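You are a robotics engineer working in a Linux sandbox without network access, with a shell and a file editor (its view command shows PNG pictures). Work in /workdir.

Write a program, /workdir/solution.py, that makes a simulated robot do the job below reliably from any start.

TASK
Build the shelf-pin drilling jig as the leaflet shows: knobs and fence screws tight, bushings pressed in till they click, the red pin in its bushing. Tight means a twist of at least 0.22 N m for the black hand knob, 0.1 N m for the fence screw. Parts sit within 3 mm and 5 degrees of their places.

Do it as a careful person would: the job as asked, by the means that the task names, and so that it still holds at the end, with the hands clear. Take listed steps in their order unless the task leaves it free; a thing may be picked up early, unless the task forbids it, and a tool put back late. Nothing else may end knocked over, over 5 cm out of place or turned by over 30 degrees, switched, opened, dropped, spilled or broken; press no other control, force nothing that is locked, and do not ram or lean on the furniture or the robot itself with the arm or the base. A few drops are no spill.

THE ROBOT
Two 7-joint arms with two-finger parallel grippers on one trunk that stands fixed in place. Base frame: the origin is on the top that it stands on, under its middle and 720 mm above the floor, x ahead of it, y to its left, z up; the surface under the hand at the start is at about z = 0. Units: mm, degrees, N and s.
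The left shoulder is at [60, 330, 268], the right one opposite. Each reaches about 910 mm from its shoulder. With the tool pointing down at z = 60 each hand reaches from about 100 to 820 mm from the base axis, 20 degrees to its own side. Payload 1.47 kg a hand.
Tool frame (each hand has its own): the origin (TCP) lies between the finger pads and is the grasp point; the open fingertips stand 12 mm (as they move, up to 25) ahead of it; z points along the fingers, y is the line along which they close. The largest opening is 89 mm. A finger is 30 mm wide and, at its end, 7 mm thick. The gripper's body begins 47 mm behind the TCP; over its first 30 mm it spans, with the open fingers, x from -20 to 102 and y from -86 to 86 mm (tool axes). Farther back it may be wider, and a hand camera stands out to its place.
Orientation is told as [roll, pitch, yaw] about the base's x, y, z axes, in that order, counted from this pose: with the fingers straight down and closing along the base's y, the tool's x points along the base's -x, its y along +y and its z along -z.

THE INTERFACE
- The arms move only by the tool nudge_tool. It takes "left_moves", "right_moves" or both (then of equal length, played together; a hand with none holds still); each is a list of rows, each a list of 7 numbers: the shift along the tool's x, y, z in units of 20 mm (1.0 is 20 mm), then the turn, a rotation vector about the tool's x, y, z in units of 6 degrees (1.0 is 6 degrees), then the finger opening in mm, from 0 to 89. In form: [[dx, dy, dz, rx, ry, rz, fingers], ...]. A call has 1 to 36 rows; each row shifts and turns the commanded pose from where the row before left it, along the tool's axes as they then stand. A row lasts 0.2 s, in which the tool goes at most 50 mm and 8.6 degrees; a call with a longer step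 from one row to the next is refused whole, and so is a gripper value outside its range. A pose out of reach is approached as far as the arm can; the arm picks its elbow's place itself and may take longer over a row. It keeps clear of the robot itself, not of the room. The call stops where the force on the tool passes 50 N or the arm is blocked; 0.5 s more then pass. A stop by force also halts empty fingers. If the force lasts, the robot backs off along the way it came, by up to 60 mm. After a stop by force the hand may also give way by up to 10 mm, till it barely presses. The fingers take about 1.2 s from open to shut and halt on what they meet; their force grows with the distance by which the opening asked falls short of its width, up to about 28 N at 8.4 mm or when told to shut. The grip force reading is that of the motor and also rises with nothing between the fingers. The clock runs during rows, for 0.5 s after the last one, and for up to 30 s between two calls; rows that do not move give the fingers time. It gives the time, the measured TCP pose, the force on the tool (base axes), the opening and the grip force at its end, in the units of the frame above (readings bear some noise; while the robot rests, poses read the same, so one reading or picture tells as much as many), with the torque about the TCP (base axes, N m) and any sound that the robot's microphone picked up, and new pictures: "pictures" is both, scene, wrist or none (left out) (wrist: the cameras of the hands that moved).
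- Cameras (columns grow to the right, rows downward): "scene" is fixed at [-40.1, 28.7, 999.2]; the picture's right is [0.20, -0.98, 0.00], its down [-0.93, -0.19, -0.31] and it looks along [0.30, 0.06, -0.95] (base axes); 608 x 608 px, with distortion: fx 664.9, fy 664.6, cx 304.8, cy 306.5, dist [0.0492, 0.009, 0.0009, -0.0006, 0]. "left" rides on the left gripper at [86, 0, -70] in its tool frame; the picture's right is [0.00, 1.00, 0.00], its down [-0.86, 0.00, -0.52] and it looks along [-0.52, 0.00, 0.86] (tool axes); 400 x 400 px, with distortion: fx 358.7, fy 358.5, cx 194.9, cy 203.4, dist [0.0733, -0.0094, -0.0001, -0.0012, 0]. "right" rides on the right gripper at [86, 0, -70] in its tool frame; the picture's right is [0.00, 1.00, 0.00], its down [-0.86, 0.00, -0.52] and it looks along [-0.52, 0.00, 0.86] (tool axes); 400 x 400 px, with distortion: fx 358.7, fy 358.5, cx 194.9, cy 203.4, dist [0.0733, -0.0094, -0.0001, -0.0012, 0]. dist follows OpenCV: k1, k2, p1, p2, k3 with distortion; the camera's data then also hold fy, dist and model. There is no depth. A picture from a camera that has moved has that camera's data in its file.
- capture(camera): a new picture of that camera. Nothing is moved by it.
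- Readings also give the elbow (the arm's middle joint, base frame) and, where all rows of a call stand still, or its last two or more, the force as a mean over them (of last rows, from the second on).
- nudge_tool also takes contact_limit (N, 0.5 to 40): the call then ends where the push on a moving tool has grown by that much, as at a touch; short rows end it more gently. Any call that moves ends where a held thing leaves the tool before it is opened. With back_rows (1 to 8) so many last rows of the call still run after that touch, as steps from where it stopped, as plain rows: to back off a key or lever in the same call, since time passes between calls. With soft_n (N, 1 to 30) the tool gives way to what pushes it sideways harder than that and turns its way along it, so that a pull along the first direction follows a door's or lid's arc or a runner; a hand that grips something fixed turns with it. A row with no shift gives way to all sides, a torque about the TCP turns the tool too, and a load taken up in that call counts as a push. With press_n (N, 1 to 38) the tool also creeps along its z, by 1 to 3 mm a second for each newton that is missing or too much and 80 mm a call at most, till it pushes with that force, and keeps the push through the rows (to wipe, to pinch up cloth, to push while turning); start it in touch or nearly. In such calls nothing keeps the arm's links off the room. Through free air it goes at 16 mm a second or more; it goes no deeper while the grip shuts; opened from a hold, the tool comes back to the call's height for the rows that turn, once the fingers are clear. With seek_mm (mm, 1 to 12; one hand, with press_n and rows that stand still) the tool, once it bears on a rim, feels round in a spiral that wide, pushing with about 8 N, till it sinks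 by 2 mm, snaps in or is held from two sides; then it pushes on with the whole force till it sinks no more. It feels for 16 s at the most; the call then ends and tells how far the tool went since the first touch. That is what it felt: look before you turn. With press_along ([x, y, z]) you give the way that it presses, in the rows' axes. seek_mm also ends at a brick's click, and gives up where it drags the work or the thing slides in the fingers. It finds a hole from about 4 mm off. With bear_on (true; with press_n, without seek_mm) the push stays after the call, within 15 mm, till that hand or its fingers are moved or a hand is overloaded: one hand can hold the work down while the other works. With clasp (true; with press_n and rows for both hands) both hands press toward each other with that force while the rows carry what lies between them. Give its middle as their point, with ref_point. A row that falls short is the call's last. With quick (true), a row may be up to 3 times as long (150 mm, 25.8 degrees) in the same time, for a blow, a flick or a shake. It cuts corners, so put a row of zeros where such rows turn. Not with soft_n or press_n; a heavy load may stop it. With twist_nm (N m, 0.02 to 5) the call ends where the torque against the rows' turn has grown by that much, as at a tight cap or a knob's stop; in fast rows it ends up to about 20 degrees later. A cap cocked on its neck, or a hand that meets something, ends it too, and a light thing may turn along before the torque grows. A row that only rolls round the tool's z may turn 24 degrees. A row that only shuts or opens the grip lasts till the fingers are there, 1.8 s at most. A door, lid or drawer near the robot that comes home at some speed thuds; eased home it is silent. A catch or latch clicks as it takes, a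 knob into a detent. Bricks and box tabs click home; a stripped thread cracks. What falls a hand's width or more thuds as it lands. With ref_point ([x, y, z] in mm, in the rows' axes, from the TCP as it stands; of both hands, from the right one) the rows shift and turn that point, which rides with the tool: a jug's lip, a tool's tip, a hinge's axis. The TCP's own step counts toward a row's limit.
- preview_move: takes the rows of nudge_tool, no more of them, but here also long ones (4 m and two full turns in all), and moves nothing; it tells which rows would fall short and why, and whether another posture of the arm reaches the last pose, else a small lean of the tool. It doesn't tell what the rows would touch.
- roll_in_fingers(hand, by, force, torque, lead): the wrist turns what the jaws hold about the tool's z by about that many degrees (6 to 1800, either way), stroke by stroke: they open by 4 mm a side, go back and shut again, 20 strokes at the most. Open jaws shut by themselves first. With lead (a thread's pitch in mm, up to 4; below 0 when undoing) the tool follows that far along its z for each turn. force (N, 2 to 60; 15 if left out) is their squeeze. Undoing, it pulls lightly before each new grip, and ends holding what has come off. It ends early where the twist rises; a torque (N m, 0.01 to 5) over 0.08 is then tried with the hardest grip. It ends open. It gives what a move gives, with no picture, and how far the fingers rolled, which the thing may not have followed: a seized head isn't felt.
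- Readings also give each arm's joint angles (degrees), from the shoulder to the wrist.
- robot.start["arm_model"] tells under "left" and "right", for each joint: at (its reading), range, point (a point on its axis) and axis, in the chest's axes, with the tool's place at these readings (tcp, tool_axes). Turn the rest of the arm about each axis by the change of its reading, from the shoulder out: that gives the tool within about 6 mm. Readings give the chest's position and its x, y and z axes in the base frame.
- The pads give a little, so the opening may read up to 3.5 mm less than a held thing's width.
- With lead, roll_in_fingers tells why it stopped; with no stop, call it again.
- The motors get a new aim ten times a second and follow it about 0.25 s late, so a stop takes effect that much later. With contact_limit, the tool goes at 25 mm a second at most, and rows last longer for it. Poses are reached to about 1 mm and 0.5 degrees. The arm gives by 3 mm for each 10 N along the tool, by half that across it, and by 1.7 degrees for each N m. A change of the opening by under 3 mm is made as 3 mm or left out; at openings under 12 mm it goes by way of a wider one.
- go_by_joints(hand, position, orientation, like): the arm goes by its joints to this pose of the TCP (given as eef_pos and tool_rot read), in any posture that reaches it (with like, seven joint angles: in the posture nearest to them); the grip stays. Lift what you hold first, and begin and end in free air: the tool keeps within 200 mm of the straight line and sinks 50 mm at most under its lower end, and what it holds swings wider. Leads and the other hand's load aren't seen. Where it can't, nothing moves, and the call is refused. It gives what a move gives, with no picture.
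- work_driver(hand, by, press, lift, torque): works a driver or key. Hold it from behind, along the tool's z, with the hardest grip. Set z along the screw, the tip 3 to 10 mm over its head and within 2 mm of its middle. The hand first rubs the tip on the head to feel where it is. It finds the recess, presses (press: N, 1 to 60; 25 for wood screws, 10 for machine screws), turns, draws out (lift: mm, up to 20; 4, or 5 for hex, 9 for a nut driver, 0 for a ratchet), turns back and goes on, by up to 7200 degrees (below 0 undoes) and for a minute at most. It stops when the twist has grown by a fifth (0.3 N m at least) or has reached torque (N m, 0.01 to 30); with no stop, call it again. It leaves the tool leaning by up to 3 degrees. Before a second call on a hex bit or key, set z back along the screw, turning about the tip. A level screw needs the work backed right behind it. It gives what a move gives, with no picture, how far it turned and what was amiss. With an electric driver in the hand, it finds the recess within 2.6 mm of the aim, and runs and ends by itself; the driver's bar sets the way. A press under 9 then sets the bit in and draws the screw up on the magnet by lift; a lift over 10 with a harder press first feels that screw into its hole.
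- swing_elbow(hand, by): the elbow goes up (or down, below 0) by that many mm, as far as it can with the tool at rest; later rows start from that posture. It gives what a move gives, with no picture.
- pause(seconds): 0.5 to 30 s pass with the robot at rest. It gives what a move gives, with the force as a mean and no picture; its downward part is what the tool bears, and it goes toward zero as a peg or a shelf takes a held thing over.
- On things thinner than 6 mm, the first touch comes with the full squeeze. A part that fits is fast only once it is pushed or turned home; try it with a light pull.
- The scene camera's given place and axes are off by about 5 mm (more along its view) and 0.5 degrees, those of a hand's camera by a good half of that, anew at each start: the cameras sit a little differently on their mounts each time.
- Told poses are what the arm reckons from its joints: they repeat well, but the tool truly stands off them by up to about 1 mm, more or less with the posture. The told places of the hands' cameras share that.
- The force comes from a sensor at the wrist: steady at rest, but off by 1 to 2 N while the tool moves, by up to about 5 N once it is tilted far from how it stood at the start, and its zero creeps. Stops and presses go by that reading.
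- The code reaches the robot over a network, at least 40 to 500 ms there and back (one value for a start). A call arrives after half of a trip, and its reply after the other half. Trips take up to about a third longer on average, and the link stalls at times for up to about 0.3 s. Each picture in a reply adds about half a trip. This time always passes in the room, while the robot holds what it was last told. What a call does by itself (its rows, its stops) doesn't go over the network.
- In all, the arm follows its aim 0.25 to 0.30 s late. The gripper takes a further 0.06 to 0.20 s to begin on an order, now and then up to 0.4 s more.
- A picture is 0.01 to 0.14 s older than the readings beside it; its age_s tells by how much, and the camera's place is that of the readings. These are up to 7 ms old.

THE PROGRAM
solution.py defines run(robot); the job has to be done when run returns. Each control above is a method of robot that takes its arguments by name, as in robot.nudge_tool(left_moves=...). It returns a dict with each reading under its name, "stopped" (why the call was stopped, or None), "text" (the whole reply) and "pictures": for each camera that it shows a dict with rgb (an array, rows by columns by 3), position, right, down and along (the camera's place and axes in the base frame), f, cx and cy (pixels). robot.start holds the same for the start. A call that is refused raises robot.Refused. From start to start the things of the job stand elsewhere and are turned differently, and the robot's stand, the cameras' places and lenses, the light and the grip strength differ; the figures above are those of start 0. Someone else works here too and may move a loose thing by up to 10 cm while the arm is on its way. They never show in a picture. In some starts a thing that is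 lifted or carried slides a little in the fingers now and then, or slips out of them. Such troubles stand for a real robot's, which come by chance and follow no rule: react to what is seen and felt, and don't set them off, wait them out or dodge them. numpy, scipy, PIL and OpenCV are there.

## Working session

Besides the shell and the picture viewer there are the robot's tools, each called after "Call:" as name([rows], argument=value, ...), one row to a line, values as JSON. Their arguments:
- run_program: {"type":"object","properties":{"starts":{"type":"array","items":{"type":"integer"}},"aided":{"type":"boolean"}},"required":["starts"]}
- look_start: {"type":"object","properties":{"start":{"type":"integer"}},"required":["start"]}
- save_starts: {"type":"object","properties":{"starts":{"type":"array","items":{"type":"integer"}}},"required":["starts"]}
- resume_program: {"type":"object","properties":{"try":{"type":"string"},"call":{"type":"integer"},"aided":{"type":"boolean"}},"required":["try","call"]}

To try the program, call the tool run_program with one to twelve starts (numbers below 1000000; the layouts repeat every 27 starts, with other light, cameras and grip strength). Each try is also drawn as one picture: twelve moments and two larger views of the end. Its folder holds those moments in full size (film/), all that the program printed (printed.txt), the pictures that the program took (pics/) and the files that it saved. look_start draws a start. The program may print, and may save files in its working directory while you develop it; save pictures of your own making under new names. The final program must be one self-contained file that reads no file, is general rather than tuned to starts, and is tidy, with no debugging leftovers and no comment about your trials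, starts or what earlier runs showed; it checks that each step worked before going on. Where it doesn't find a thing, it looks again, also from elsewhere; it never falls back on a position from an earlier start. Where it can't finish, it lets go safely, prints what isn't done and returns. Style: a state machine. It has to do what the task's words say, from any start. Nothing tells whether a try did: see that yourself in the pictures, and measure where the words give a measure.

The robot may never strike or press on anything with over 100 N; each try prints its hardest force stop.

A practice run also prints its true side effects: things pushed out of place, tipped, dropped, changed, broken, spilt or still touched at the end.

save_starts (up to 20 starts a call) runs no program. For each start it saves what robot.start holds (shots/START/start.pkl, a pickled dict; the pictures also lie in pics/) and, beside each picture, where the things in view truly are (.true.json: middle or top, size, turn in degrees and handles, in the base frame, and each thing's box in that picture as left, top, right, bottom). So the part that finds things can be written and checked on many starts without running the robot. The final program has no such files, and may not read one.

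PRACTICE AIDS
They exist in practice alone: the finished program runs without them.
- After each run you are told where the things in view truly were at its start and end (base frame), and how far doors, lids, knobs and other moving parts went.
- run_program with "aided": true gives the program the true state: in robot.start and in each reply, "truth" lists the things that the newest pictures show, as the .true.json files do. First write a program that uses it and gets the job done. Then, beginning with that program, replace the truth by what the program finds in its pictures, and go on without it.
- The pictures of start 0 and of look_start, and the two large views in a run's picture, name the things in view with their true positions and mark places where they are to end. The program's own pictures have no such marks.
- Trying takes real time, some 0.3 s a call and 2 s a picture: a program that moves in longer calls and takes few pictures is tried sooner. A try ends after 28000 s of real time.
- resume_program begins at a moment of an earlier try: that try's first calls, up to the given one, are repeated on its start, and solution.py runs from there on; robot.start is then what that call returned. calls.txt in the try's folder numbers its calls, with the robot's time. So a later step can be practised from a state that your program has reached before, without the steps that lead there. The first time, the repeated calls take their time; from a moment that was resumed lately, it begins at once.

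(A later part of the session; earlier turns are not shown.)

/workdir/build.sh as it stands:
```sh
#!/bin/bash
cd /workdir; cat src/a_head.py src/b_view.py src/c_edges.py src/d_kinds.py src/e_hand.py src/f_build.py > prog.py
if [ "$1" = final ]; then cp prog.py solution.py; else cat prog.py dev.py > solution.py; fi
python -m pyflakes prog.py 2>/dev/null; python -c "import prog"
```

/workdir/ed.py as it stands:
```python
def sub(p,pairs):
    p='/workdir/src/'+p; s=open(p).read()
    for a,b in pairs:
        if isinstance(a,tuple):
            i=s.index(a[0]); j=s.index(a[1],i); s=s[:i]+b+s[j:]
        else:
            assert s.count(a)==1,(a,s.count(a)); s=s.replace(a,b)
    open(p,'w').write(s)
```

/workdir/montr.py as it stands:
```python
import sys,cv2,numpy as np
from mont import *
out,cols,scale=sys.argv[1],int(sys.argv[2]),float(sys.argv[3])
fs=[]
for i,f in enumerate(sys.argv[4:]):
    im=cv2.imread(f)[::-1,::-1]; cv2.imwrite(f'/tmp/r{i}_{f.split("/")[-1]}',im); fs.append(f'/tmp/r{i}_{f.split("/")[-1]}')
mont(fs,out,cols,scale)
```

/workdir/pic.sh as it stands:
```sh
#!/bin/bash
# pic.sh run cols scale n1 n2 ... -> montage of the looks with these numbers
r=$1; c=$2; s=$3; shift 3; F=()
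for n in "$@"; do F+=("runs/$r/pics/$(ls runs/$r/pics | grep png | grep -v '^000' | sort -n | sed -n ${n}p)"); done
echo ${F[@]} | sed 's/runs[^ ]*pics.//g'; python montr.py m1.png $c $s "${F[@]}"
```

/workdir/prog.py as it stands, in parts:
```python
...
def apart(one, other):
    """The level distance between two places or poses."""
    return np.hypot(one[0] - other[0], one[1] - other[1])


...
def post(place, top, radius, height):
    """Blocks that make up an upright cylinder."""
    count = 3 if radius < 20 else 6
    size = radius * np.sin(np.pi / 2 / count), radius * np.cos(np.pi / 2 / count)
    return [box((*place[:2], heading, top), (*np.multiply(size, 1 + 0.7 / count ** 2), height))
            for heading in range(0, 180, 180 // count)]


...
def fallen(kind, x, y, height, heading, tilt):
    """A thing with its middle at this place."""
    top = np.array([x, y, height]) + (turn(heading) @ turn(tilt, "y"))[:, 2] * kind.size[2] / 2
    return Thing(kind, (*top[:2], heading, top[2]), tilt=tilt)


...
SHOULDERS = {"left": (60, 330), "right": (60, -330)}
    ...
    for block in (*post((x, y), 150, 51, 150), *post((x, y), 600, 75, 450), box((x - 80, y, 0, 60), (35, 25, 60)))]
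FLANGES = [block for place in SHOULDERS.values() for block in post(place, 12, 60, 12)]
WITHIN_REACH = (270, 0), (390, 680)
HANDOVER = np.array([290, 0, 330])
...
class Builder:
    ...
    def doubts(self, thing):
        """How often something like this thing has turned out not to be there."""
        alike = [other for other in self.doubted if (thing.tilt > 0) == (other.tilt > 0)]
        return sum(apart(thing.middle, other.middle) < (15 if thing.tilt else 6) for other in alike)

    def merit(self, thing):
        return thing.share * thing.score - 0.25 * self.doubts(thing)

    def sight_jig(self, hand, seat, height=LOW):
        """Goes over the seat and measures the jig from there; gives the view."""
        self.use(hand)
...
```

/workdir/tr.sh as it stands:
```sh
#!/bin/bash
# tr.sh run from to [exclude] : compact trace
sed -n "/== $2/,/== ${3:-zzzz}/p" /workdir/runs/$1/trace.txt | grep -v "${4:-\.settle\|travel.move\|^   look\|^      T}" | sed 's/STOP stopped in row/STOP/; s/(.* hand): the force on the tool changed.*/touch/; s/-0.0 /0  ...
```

```bash
cd /workdir; W=150 ./tr.sh 088_start473 "press in bushing 6" "fit pin" "find (guide|fence|pin|screw|driver|base)|unwind|sight_jig|travel.move|look|swing_out|settle" | sed -n 20,110p; ./pic.sh 088_start473 4 1 86 89 91 95
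```

```text
#605 1114 l travel.move [330.1 180.3 320.5] y-89.8 F[-0.8 -0.5 1.4] w 88.8 J[22 5 3]  
   look 88
#607 1122 l travel.move [300.6 395.9 320.3] y-89.8 F[-0.8 -0.4 1.4] w 88.8 J[12 -17 -13]  
   look 89
#609 1125 l travel.move [350.5 476.1 320.3] y-90.3 F[-0.7 -0.3 1.3] w 88.8 J[14 -30 -17]  
   look 90
#611 1127 l travel.move [401.1 396.9 320.3] y-90.2 F[-1.1 -0.1 1.6] w 88.8 J[18 -22 -10]  
   look 91
#613 1130 l travel.move [401.4 186.1 319.8] y-90.0 w 88.8 J[27 -3 -1]  
   look 92
#615 1131 l travel.move [331.4 186.7 319.7] y-90.0 F[-0.7 -0.8 1.2] w 88.8 J[29 -1 -0]  
   look 93
#617 1135 l travel.move [149.8 150.5 319.4] y-180.0 F[-0.6 -0.5 1.1] w 88.8 J[62 1 1]  
   look 94
#619 1139 l travel.move [266.6 405.5 319.6] y-159.9 F[-0.6 -0.5 1.2] w 88.8 J[47 -32 -31]  
   look 95
#621 1142 l travel.move [59.6 550.8 318.9] y-90.1 F[-0.9 -0.6 1.5] w 88.8 J[7 -32 -40]  
   look 96
#623 1145 l travel.move [300.4 541.1 319.4] y-90.0 F[-1.1 -0.4 1.5] w 88.8 J[33 -45 -36]  
#624 1146 l unwind.take_posture [300.3 540.7 319.4] y-90.0 F[-0.5 -0.6 1.3] w 88.8 J[10 -36 -23]  
#625 1148 r travel.move [333.9 -383.2 320.7] y-89.9 w 88.8 J[15 -18 -12]  
   look 97
#627 1151 r travel.move [282.9 -164.1 319.7] y-89.9 w 88.8 J[25 8 5]  
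   look 98
#629 1153 r travel.move [383.4 -133.0 319.9] y-89.9 w 88.8 J[22 8 2]  
   look 99
#631 1157 r travel.move [150.3 -148.4 319.7] y179.7 w 88.8 J[11 25 24]  
   look 100
#633 1160 r travel.move [267.4 -404.3 320.5] y159.9 w 88.8 J[-4 -9 -7]  
   look 101
#635 1164 r travel.move [60.9 -549.1 321.2] y90.0 w 88.8 J[-40 -26 -23]  
   look 102
   find fence [92, 93] [455.4 51.8 -4.3 20.0] 0.99*0.59 [492.9 2.4 -1.3 20.0] 0.51*0.71 [228.1 49.2 1.1 20.0] 0.98*0.27 [319.0 11.6 1.2 20.0] 0.52*0.2
   find bushing [89, 90, 91, 92, 93] [263.6 364.9 0 33.0] 0.47*0.82
   find pin [98, 99] [304.7 -245.5 0 49.0] 0.83*0.91
   find screw [98, 99] [305.4 -195.8 0 38.0] 0.91*0.74 [305.6 -145.8 0 38.0] 0.86*0.79 [254.2 -223.5 0 38.0] 0.67*0.68 [257.2 -164.3 0 38.0] 0.55*0.50
   find driver [98, 99] [402.9 -203.1 -0.1 226.0] 0.93*0.92
   find bushing [89, 90, 91, 92, 93, 94, 95, 96, 97, 98, 99, 100, 101, 102] [263.5 365.5 0 33.0] 0.43*0.78
   fallen bushing  [513.5 307.7 8.3] head 125 tilt 80 q 0.62
   fallen bushing  [262.4 364.0 20.5] head 0 tilt 0 q 0.55
   fallen bushing  [91.5 -381.2 8.3] head 38 tilt 80 q 0.63
   fallen bushing  [496.4 -82.7 8.3] head 275 tilt 80 q 0.58
   fallen bushing  [108.1 -298.4 8.3] head 131 tilt 80 q 0.55
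== press in bushing 6 call 636 t 1163.9
#637 1178 r travel.move [168.2 -502.7 320.2] y121.8 w 60.0 J[-24 -18 -16]  
#638 1179 r swing_out.take_posture [168.3 -502.7 320.1] y121.7 w 60.0 J[10 -30 -30]  
#639 1181 r travel.move [167.8 -503.0 189.5] y121.7 w 60.0 J[4 -44 -44]  
#640 1183 r reach_in.swing [124.5 -432.2 93.7] [0.3 -24.2 121.6] Tz-0.03 w 60.0 J[1 -66 -46]  
#641 1189 r fetch.reach_in [109.5 -408.7 29.5] [0.3 -24.1 121.6] Tz-0.06 w 60.0 J[-7 -82 -63]  
#642 1190 r reach_in.grip [109.6 -408.8 29.6] [0.3 -24.1 121.6] Tz-0.03 w 0 J[-7 -82 -63]  
!! press in bushing 6 Trouble('the fingers missed the bushing')
#643 1192 r free_hands.grip [109.6 -408.8 29.6] [0.3 -24.1 121.6] Tz-0.04 w 10.0 J[-7 -82 -63]  
#644 1194 r stand_up.swing [146.2 -466.7 185.6] [0.3 -24.0 121.6] Tz-0.04 w 10.0 J[11 -54 -32]  
#645 1196 r stand_up.swing [146.3 -467.8 184.9] y121.4 w 10.0 J[-1 -38 -39]  
#646 1202 r travel.move [300.6 -537.8 319.8] y-90.0 w 10.0 J[68 -41 -55]  
#647 1204 r unwind.take_posture [301.0 -537.5 319.6] y-89.8 w 10.0 J[10 -35 -23]  
#648 1207 l travel.move [330.2 181.0 320.3] y-89.9 F[-0.4 -0.5 1.3] w 88.8 J[22 5 3]  
   look 103
#650 1216 l travel.move [278.3 423.5 320.3] y-89.9 F[-0.7 -0.7 1.3] w 88.8 J[12 -21 -16]  
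   look 104
#652 1218 l travel.move [328.7 503.5 319.8] y-90.0 F[-0.5 -0.7 1.0] w 88.8 J[14 -33 -20]  
   look 105
#654 1220 l travel.move [378.7 423.4 320.1] y-90.0 F[-0.4 -0.8 1.4] w 88.8 J[19 -27 -14]  
   look 106
#656 1223 l travel.move [378.9 213.0 320.2] y-90.0 F[-0.6 -0.3 1.3] w 88.8 J[27 -5 -2]  
   look 107
#658 1225 l travel.move [308.5 213.8 319.7] y-90.0 F[-0.7 -0.2 1.2] w 88.8 J[29 -2 -2]  
   look 108
#660 1229 l travel.move [150.2 152.0 320.2] y-179.9 F[-0.6 -0.4 1.3] w 88.8 J[63 -0 0]  
   look 109
#662 1232 l travel.move [268.1 405.2 319.5] y-160.5 F[-0.4 -0.6 1.1] w 88.8 J[48 -32 -31]  
   look 110
#664 1235 l travel.move [60.1 550.5 319.1] y-89.9 F[-0.3 -0.2 1.2] w 88.8 J[8 -32 -40]  
   look 111
#666 1238 l travel.move [300.5 540.7 320.3] y-89.9 F[-0.6 -0.4 1.4] w 88.8 J[34 -45 -37]  
#667 1240 l unwind.take_posture [300.2 540.5 320.2] y-90.0 F[-0.4 -0.6 1.2] w 88.8 J[10 -36 -23]  
#668 1242 r travel.move [312.4 -356.2 319.8] y-90.2 w 88.3 J[14 -13 -9]  
   look 112
#670 1245 r travel.move [260.6 -136.7 319.9] y-90.2 w 88.3 J[24 14 9]  
   look 113
#672 1247 r travel.move [362.1 -106.4 319.7] y-90.2 w 88.3 J[20 13 5]  
   look 114
#674 1251 r travel.move [151.1 -149.6 320.3] y-179.8 w 88.3 J[9 26 24]  
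   look 115
#676 1254 r travel.move [267.7 -404.1 319.9] y160.2 w 88.3 J[-7 -8 -6]  
   look 116
#678 1258 r travel.move [59.7 -548.4 320.7] y90.1 w 88.3 J[-42 -26 -22]  
   look 117
   find fence [107, 108] [455.5 52.2 -4.4 20.0] 1.00*0.52 [228.2 23.1 1.1 20.0] 0.96*0.38 [493.2 8.0 -1.4 20.0] 0.50*0.67 [226.8 100.4 1.0 20.0] 0.94*
   find bushing [104, 105, 106, 107, 108] [264.4 364.7 0 33.0] 0.53*0.78
   find pin [113, 114] [304.6 -245.6 0 49.0] 0.78*0.88
648_left.png 664_left.png 668_left.png 676_left.png
```

View /workdir/m1.png

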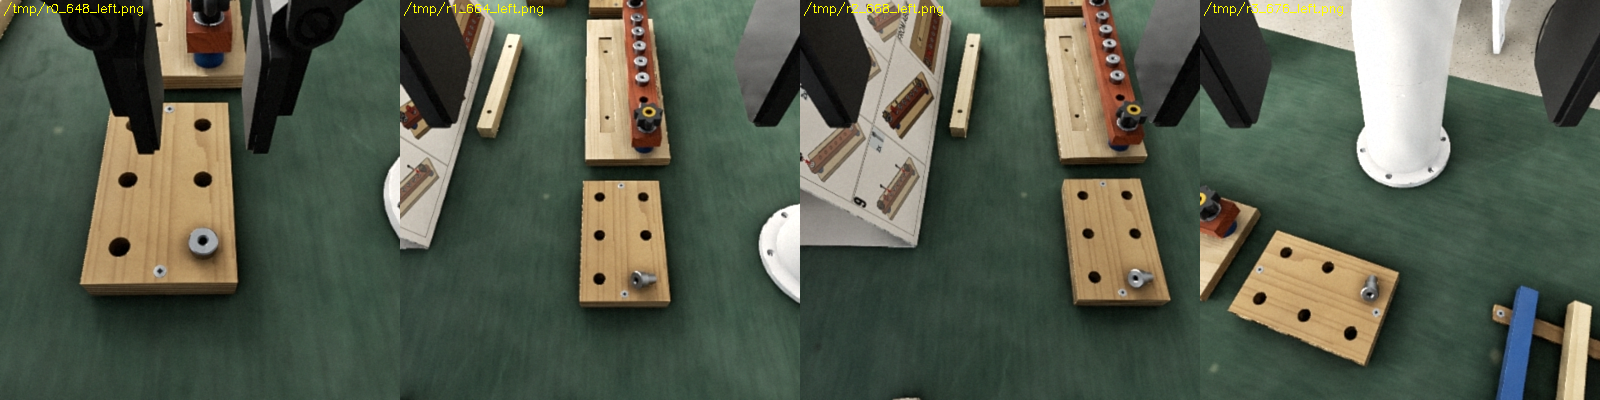

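```bash
cd /workdir; awk '/== press in bushing 6 call 636/,/== fit pin/' runs/088_start473/trace.txt | grep -E "^==|^!!|fallen|find bushing|pinch|lift|reach_in|STOP|set_down|hand_over" | cut -c1-170 | sed -n 5,70p; cat tr.sh | head -5
```

```text
!! press in bushing 6 Trouble('the fingers missed the bushing')
   find bushing [104, 105, 106, 107, 108] [264.4 364.7 0.0 33.0] 0.53*0.78
   find bushing [104, 105, 106, 107, 108, 109, 110, 111, 112, 113, 114, 115, 116, 117] [264.5 365.0 0.0 33.0] 0.47*0.70
   fallen bushing  [514.6 308.9 8.3] head 142 tilt 80 q 0.64
   fallen bushing  [258.4 366.6 32.3] head 3 tilt 80 q 0.53
   fallen bushing  [543.3 306.9 8.3] head 105 tilt 80 q 0.44
   fallen bushing  [91.6 -381.4 8.3] head 36 tilt 80 q 0.64
   fallen bushing  [249.0 -84.3 26.3] head 148 tilt 80 q 0.36
   fallen bushing  [495.6 -82.6 8.3] head 274 tilt 80 q 0.49
   fallen bushing  [105.4 -295.3 8.3] head 129 tilt 80 q 0.55
== press in bushing 6 call 679 t 1257.6
#683 1278 r reach_in.swing [156.9 -255.6 93.5] [0.3 -24.0 -142.7] F[0.0 -0.3 -0.5] Tz-0.02 w 59.5 J[63 -30 -19]  
#684 1284 r fetch.reach_in [134.2 -273.0 29.8] [-0.1 -24.3 -142.5] F[-0.2 -0.4 -0.5] Tz-0.01 w 59.5 J[66 -44 -31]  
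#685 1286 r reach_in.grip [134.6 -272.8 29.9] [-0.1 -24.2 -142.5] F[-0.4 -0.3 -0.6] Tz-0.01 w 0.0 J[66 -44 -31]  
!! press in bushing 6 Trouble('the fingers missed the bushing')
   find bushing [119, 120, 121, 122, 123] [264.8 365.0 0.0 33.0] 0.50*0.83
   find bushing [119, 120, 121, 122, 123, 124, 125, 126, 127, 128, 129, 130, 131, 132] [264.9 365.1 0.0 33.0] 0.49*0.77
   fallen bushing  [247.3 -80.5 26.3] head -33 tilt 80 q 0.37
   fallen bushing  [513.7 315.1 8.3] head 358 tilt 80 q 0.69
   fallen bushing  [262.5 363.9 20.5] head 0 tilt 0 q 0.55
   fallen bushing  [247.7 -84.1 26.3] head 152 tilt 80 q 0.36
   fallen bushing  [91.5 -381.0 8.3] head 38 tilt 80 q 0.62
   fallen bushing  [110.5 -302.2 8.3] head 127 tilt 80 q 0.57
   fallen bushing  [496.4 -81.4 8.3] head 275 tilt 80 q 0.56
== press in bushing 6 call 722 t 1351.5
   find bushing [133, 134, 135, 136]
   fallen bushing  [258.7 365.2 32.3] head 23 tilt 80 q 0.59
   fallen bushing [133, 134, 135, 136] [258.5 365.2 32.3] head 21 tilt 80 q 0.63
#740 1401 l pinch.settle [258.7 366.5 78.6] [-0.1 -0.1 -69.2] F[-1.1 -0.3 1.5] Tz0.00 w 33.6 J[27 -52 -51]  
#741 1404 l pinch.slide [258.3 366.5 51.0] [-0.2 -0.1 -69.2] F[-1.0 -0.8 1.6] Tz-0.01 w 33.6 J[28 -58 -57]  
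#742 1406 l pinch.grip [261.8 367.7 56.3] [0.2 -0.2 -69.1] F[0.2 -0.9 12.3] Tz0.00 w 18.8 J[28 -58 -56]  
#743 1408 l lift.slide [258.7 366.3 77.0] [0.0 0.0 -69.3] F[-1.1 -0.6 1.3] Tz0.00 w 18.8 J[27 -52 -51]  
#744 1412 l travel.move [140.5 95.9 98.9] [-0.2 -0.3 -180.0] F[-1.0 -0.5 1.4] Tz-0.01 w 0.0 J[98 -32 -26] thud STOP stopped in row 20 (left hand): the held thing left the
!! press in bushing 6 Trouble('the bushing has slipped from the fingers')
   find bushing [138, 139, 140, 141, 142]
   find bushing [138, 139, 140, 141, 142, 143, 144, 145, 146, 147, 148, 149, 150, 151]
   fallen bushing  [124.6 21.9 8.3] head 88 tilt 80 q 0.58
   fallen bushing  [248.7 -83.5 26.3] head 342 tilt 80 q 0.35
== press in bushing 6 call 780 t 1475.1
   find bushing [152, 153, 154]
   fallen bushing  [124.4 23.4 8.3] head 86 tilt 80 q 0.68
   fallen bushing [152, 153, 154] [124.4 23.5 8.3] head 85 tilt 80 q 0.73
#790 1511 l pinch.settle [123.2 9.8 55.0] [0.0 -0.1 84.5] F[-1.1 -0.5 1.3] Tz0.00 w 22.8 J[28 54 17]  
#791 1515 l pinch.slide [123.7 9.9 25.5] [0.1 0.3 85.0] F[-1.3 -0.6 1.8] Tz-0.01 w 22.8 J[22 57 2]  STOP stopped in row 15 (left hand): the force on the tool changed by a
#792 1516 l pinch.slide [123.7 9.9 25.5] [0.1 0.3 85.0] F[-1.5 -0.6 1.6] Tz-0.01 w 22.8 J[22 57 2]  STOP stopped in row 1 (left hand): the force on the tool changed by as
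#793 1518 l pinch.grip [123.7 9.9 25.4] [0.0 0.3 85.0] F[-1.6 -0.5 1.5] Tz0.00 w 11.2 J[22 57 2]  
#794 1520 l lift.slide [123.7 10.3 50.8] [0.1 0.4 85.0] F[-1.0 -0.5 1.1] Tz0.00 w 11.2 J[28 54 17]  
#799 1539 r hand_over.swing [289.6 0.6 421.2] [0.2 -0.1 -0.1] F[-0.3 -0.6 -0.6] Tz-0.03 w 29.2 J[46 7 2]  
#800 1540 r hand_over.swing [290.1 1.0 379.3] [0.0 0.0 -0.1] F[-0.5 -0.5 -0.5] Tz-0.03 w 29.2 J[46 7 2]  
#801 1543 r get.hand_over [290.6 0.8 360.8] [0.0 0.0 -0.1] F[-0.5 -0.5 -0.4] Tz-0.02 w 29.2 J[46 7 2]  
#802 1545 r hand_over.grip [290.6 0.5 360.8] [0.0 0.0 -0.1] F[-0.5 -1.9 -0.5] Tz-0.06 w 16.8 J[46 7 2]  
#814 1573 r insert.slide [249.5 137.2 83.9] [0.2 -0.3 -88.8] F[-0.5 -1.8 0.4] Tz-0.03 w 16.8 J[49 19 -10]  STOP stopped in row 5 (right hand): the force on the tool chang
#820 1583 r press.slide [248.7 137.1 90.7] [0.0 0.0 -89.1] F[-0.2 -0.9 -0.1] Tz-0.02 w 0.0 J[49 20 -9]  STOP stopped in row 16 (right hand): the force on the tool changed
#821 1587 r press.slide [249.1 137.0 89.4] [-0.1 -0.1 -89.1] F[-0.3 -1.6 1.1] Tz-0.02 w 0.0 J[49 20 -9] snap STOP stopped in row 18 (right hand): the force on the tool ch
== fit pin 1 call 822 t 1588.4
#!/bin/bash
# tr.sh run from to [exclude] : compact trace
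sed -n "/== $2/,/== ${3:-zzzz}/p" /workdir/runs/$1/trace.txt | grep -v "${4:-\.settle\|travel.move\|^   look\|^      T}" | sed 's/STOP stopped in row/STOP/; s/(.* hand): the force on the tool changed.*/touch/; s/-0.0 /0 /g; s/ 0.0 / 0 /g; s/\[0.0 /[0 /g; s/ Tz-\?0.0[012]//; s/\[-\?0\(\.[0-5]\)\? -\?0\(\.[0-5]\)\? \(-\?[0-9.]*\)\] F/y\3 F/; s/ F\[-\?0\(\.[0-9]\)\? -\?0\(\.[0-9]\)\? -\?0\(\.[0-9]\)\?\]//' | cut -c1-${W:-150}
```

```bash
cd /workdir; W=140 ./tr.sh 088_start472 "fit guide bar 1" "fit washer 1" "\.settle\|travel.move\|^   look\|insert.slide.*J\[.*\]  *$" | head -50; W=140 ./tr.sh 088_start467 "start knob 2" "tighten knob 1" "\.settle\|travel.move\|^   look\|insert.slide.*J\[.*\]  *$" | head -50
```

```text
== fit guide bar 1 call 115 t 245.1
   fit sight_jig [37] [269.88 59.62 0.15 18.00] d [-0.10 0.14 -0.01] 1.00
   fit sight_jig [37] [269.88 59.62 0.15 18.00] d [0.00 -0.00 -0.00] 1.00
   fit guide bar/examine_board [38, 39] [371.37 89.75 -2.89 18.00] d [-0.07 0.35 -0.01] 1.00
   fit shows_holes [38, 39] [371.38 89.74 -2.89 18.00] d [0.01 -0.01 0.00] 1.00
#124 258 l settle.move [371.6 90.3 50.7] y-92.8 w 46.8 J[21 16 -3]  
#125 262 l pinch.slide [372.0 90.2 27.8] y-92.8 w 46.8 J[21 15 -6]  
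#126 263 l pinch.grip [371.9 90.2 28.1] y-92.9 w 36.0 J[21 15 -6]  
   fit shows_holes [40] [371.43 90.07 -2.89 18.00] d [0.06 0.32 0.00] 0.99
#128 266 l lift.slide [371.8 89.9 53.8] y-92.8 F[0.1 0 -1.3] w 36.0 J[21 16 -2]  
   fit sight_jig [41] [269.82 59.47 0.23 18.00] d [-0.06 -0.15 0.08] 1.00
   fit sight_jig [41] [269.82 59.47 0.23 18.00] d [-0.00 -0.00 -0.00] 1.00
   fit held [41] [247.37 59.34 -0.00 149.76] d [0.04 -0.00 0.12] 0.88
   fit held [41] [247.37 59.34 -0.00 149.76] d [0.04 -0.00 0.12] 0.88
   fit held [41] [247.36 59.34 -0.09 148.46] d [0.03 -0.00 0.04] 0.50
#131 271 l settle.move [247.8 59.7 112.2] y-90.1 F[0.2 0.1 -1.3] w 36.0 J[30 26 12]  
#133 276 l insert.slide [247.9 60.1 100.7] y-89.6 F[0.3 -0.1 -1.2] w 36.0 J[30 27 11]  STOP 17 touch
#135 278 l settle.move [249.0 60.2 104.4] y-90.1 F[0.1 0 -1.4] w 36.0 J[30 26 11]  
#136 280 l insert.slide [249.0 60.1 101.0] y-90.0 Tz0.06 w 36.0 J[30 26 11]  STOP 7 touch
#138 283 l settle.move [248.6 61.8 105.4] y-90.1 F[0.2 0 -1.2] w 36.0 J[30 26 12]  
#141 287 l insert.slide [248.3 60.7 101.2] y-90.1 w 36.0 J[30 26 11]  STOP 7 touch
#143 289 l settle.move [247.0 61.3 105.0] y-89.6 F[0.3 0.3 -1.1] w 36.0 J[30 26 12]  
#145 292 l insert.slide [247.5 60.3 100.7] y-89.7 F[-0.1 -0.2 -1.3] w 36.0 J[30 27 11]  STOP 8 touch
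#147 295 l settle.move [247.2 59.8 105.0] y-89.7 F[0.2 0.1 -1.3] w 36.0 J[30 26 12]  
#152 301 l insert.slide [246.5 59.3 102.0] y-89.7 F[0.2 0.1 -1.3] w 36.0 J[30 27 12]  STOP 8 touch
#154 304 l settle.move [248.4 59.4 104.9] y-89.7 F[0.1 0.2 -1.3] w 36.0 J[30 27 11]  
#157 308 l insert.slide [248.3 58.5 101.8] y-89.7 F[0.1 -0.1 -1.3] w 36.0 J[30 27 11]  STOP 6 touch
#159 310 l settle.move [249.1 58.9 105.5] y-90.2 F[0.1 0.1 -1.5] w 36.0 J[30 27 11]  
#160 312 l insert.slide [249.1 59.2 101.6] y-90.2 F[0.1 0.2 -1.3] w 36.0 J[30 27 11]  STOP 7 touch
#162 315 l settle.move [249.1 60.9 104.7] y-89.7 F[-0.3 0 -1.4] w 36.0 J[29 26 12]  
#167 321 l insert.slide [249.0 61.2 101.9] y-90.3 F[-0.1 0 -1.3] w 36.0 J[29 27 11]  STOP 7 touch
#169 323 l settle.move [246.9 62.0 104.9] y-89.8 F[0.3 0.1 -1.3] w 36.0 J[30 27 12]  
#174 329 l insert.slide [247.1 61.0 101.2] y-89.8 F[0.1 -1.0 -0.7] w 36.0 J[30 27 12]  STOP 7 touch
#176 332 l settle.move [245.8 60.4 105.3] y-90.2 F[0.1 -0.1 -1.3] w 36.0 J[30 27 12]  
#178 335 l insert.slide [246.3 60.2 101.7] y-89.6 Tz0.05 w 36.0 J[29 27 12]  STOP 8 touch
#180 337 l settle.move [247.0 58.2 104.8] y-90.2 F[0 -0.1 -1.4] w 36.0 J[29 27 12]  
#181 339 l insert.slide [247.1 58.3 102.0] y-90.2 F[0.2 0.4 -1.1] Tz0.03 w 36.0 J[29 27 12]  STOP 6 touch
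#183 342 l settle.move [248.1 58.1 104.7] y-89.7 F[0 -0.1 -1.2] w 36.0 J[29 27 12]  
#188 348 l insert.slide [249.1 58.3 101.7] y-89.7 F[0.1 0.2 -1.4] w 36.0 J[29 27 11]  STOP 6 touch
#190 350 l settle.move [249.6 58.9 105.8] y-89.7 F[0.1 0.1 -1.4] w 36.0 J[29 27 12]  
#192 353 l insert.slide [250.5 59.4 101.9] y-90.3 Tz-0.09 w 36.0 J[29 27 11]  STOP 7 touch
!! fit guide bar 1 Trouble('the guide bar does not go in')
#194 356 l free_hands.slide [250.0 59.3 160.2] y-90.2 F[0 -0.2 -1.8] w 36.0 J[30 25 13]  
== fit guide bar 1 call 195 t 360.8
   fit sight_jig [42] [269.87 59.63 0.22 18.00] d [0.05 0.17 -0.01] 1.00
   fit sight_jig [42] [269.87 59.63 0.22 18.00] d [0.00 -0.00 -0.00] 1.00
   fit held [42] [248.43 59.42 0.29 149.90] d [0.02 0.41 0.09] 0.93
#198 368 l settle.move [247.9 60.4 112.1] y-89.9 F[0.1 -0.1 -1.6] w 36.0 J[27 30 13]  
#199 372 l insert.slide [248.5 59.5 100.6] y-89.9 F[0.1 0.1 -1.3] w 36.0 J[26 30 13]  STOP 16 touch
#201 374 l settle.move [249.0 61.0 104.5] y-89.8 F[-0.1 0 -1.5] w 36.0 J[26 30 13]  
== start knob 2 call 274 t 564.2
   find knob [61, 62] [368.9 220.3 0 22.5] 1.00*1.00
#279 573 l settle.move [369.3 220.6 56.5] y-90.3 w 46.1 J[28 -9 -2]  
#284 581 l pinch.slide [369.4 221.6 33.7] y-90.3 w 46.1 J[28 -9 -1]  
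#285 582 l pinch.grip [369.6 221.6 34.0] y-90.3 w 34.1 J[28 -9 -1]  
#286 585 l lift.slide [368.5 221.7 59.4] y-90.3 Tz-0.03 w 34.1 J[28 -9 -2]  
   fit sight_jig [63] [271.34 58.43 0.48 18.00] d [1.21 0.24 0.02] 0.89
   fit sight_jig [63] [271.21 58.50 0.45 18.00] d [-0.13 0.07 -0.03] 1.00
   fit held [63] [247.19 182.48 0.65 150.96] d [0.36 0.00 0.00] 1.00
   fit held [63] [246.51 182.48 0.65 140.51] d [-0.32 -0.00 0.00] 0.15
   fit held [63] [246.27 182.48 0.65 140.64] d [-0.56 -0.00 0.00] 0.21
#289 590 l settle.move [247.5 184.9 117.9] y-89.6 w 33.6 J[35 3 2]  
#294 598 l insert.slide [247.9 185.0 108.4] y-89.6 w 33.6 J[35 3 3]  STOP 14 touch
#296 600 l settle.move [249.1 185.2 111.2] y-89.6 w 33.6 J[35 3 3]  
#297 602 l insert.slide [249.3 184.8 108.3] y-89.6 w 33.6 J[35 3 3]  STOP 6 touch
#299 605 l settle.move [247.9 185.7 110.9] y-89.6 w 33.6 J[35 3 3]  
#300 608 l insert.slide [248.3 185.7 107.8] y-89.6 w 33.6 J[35 3 3]  STOP 8 touch
#302 610 l settle.move [246.6 185.7 110.9] y-89.6 w 33.6 J[35 3 3]  
#305 615 l insert.slide [247.1 185.2 108.3] y-89.6 w 33.6 J[35 4 3]  STOP 7 touch
#307 617 l settle.move [246.2 184.2 111.4] y-89.6 w 33.6 J[35 4 3]  
#312 624 l insert.slide [246.6 184.0 108.3] y-89.1 w 33.6 J[35 4 3]  STOP 6 touch
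#314 626 l settle.move [248.3 183.1 110.9] y-89.7 w 33.6 J[35 4 3]  
#315 629 l insert.slide [248.3 183.2 108.1] y-89.7 w 33.6 J[35 4 3]  STOP 6 touch
#317 631 l settle.move [249.0 183.7 111.2] y-89.7 w 33.6 J[35 4 3]  
#322 638 l insert.slide [249.1 184.3 108.4] y-89.4 w 33.6 J[34 4 3]  STOP 7 touch
#324 640 l settle.move [248.8 186.0 111.3] y-89.9 w 33.6 J[34 4 3]  
#328 646 l insert.slide [248.6 186.9 107.2] y-89.9 w 33.6 J[34 4 3]  STOP 9 touch
#330 649 l settle.move [247.4 186.8 111.5] y-89.4 w 33.6 J[34 4 4]  
#331 651 l insert.slide [247.6 186.3 107.5] y-89.4 w 33.6 J[34 4 4]  STOP 7 touch
#333 654 l settle.move [245.5 184.5 111.1] y-89.4 Tz-0.03 w 33.6 J[34 5 4]  
#335 657 l insert.slide [245.9 185.0 108.4] y-89.4 w 33.6 J[34 5 4]  STOP 6 touch
#337 660 l settle.move [247.3 183.0 111.1] y-89.9 w 33.6 J[34 5 4]  
#341 666 l insert.slide [246.6 182.9 108.2] y-89.4 w 33.6 J[34 5 4]  STOP 6 touch
#343 668 l settle.move [248.9 182.5 111.0] y-89.4 w 33.6 J[34 5 4]  
#344 670 l insert.slide [248.7 182.6 108.4] y-89.4 w 33.6 J[34 5 4]  STOP 6 touch
#346 673 l settle.move [250.0 184.4 110.9] y-89.9 w 33.6 J[34 4 4]  
#347 675 l insert.slide [250.1 184.2 108.2] y-89.9 w 33.6 J[34 5 4]  STOP 6 touch
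!! start knob 2 Trouble('the knob does not go in')
#349 678 l free_hands.slide [249.4 184.6 160.7] y-89.9 w 33.6 J[33 5 4]  
== start knob 2 call 350 t 682.0
   fit sight_jig [64] [271.48 58.47 0.46 18.00] d [0.27 -0.03 0.01] 0.88
   fit sight_jig [64] [271.37 58.54 0.44 18.00] d [-0.11 0.07 -0.02] 1.00
   fit held [64] [248.50 178.97 0.75 149.20] d [0.03 -3.29 0.00] 1.00
#353 688 l settle.move [248.2 187.3 118.3] y-89.4 w 33.6 J[33 5 4]  
#358 698 l insert.slide [248.1 187.9 99.4] y-89.4 w 33.6 J[33 6 5]  STOP 3 touch
#359 700 l set_on.slide [248.2 187.8 99.4] y-89.4 F[-2.4 2.0 5.7] w 33.6 J[33 6 5]  
#360 704 l set_on.roll [247.7 188.8 98.3] y30.4 F[-1.8 2.2 4.0] w 33.6 J[74 -45 -40]  
#361 706 l let_go.grip [247.7 188.8 98.2] y30.4 w 42.7 J[74 -45 -40]  
#362 707 l let_go.slide [248.1 188.3 117.1] y30.4 w 42.7 J[74 -42 -37]  
#363 708 l let_go.slide [247.7 188.0 160.6] y30.4 w 42.7 J[75 -36 -32]  
```

```bash
cd /workdir; python - <<'E'
from ed import sub
sub('f_build.py',[
('''    def merit(self, thing):
        return thing.share * thing.score - 0.25 * self.doubts(thing)
''','''    def merit(self, thing):
        """How likely the thing is real; the bolts on an arm's flange look like fallen parts."""
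        is_on_flange = any(apart(thing.middle, place) < FLANGE_RADIUS + 3 for place in SHOULDERS.values())
        return thing.share * thing.score - 0.25 * (self.doubts(thing) + is_on_flange)
'''),
('''FLANGES = [block for place in SHOULDERS.values() for block in post(place, 12, 60, 12)]
''','''FLANGE_RADIUS = 60
FLANGES = [block for place in SHOULDERS.values() for block in post(place, 12, FLANGE_RADIUS, 12)]
'''),
])
E
./build.sh final; cp solution.py final_089.py; awk 'length>120' solution.py | wc -l; python - <<'E'
import prog, numpy as np
class B(prog.Builder):
    def __init__(s): s.doubted=[]
b=B()
for xy in [(91.5,-381.2),(108.1,-298.4),(110.5,-302.2),(130,-330),(262,364)]:
    t=prog.fallen(prog.BUSHING,*xy,8.3,38,80); t.score=0.6; t.share=1
    print(xy,b.merit(t))
E
```

```text
0
(91.5, -381.2) 0.35
(108.1, -298.4) 0.35
(110.5, -302.2) 0.35
(130, -330) 0.6
(262, 364) 0.6
```

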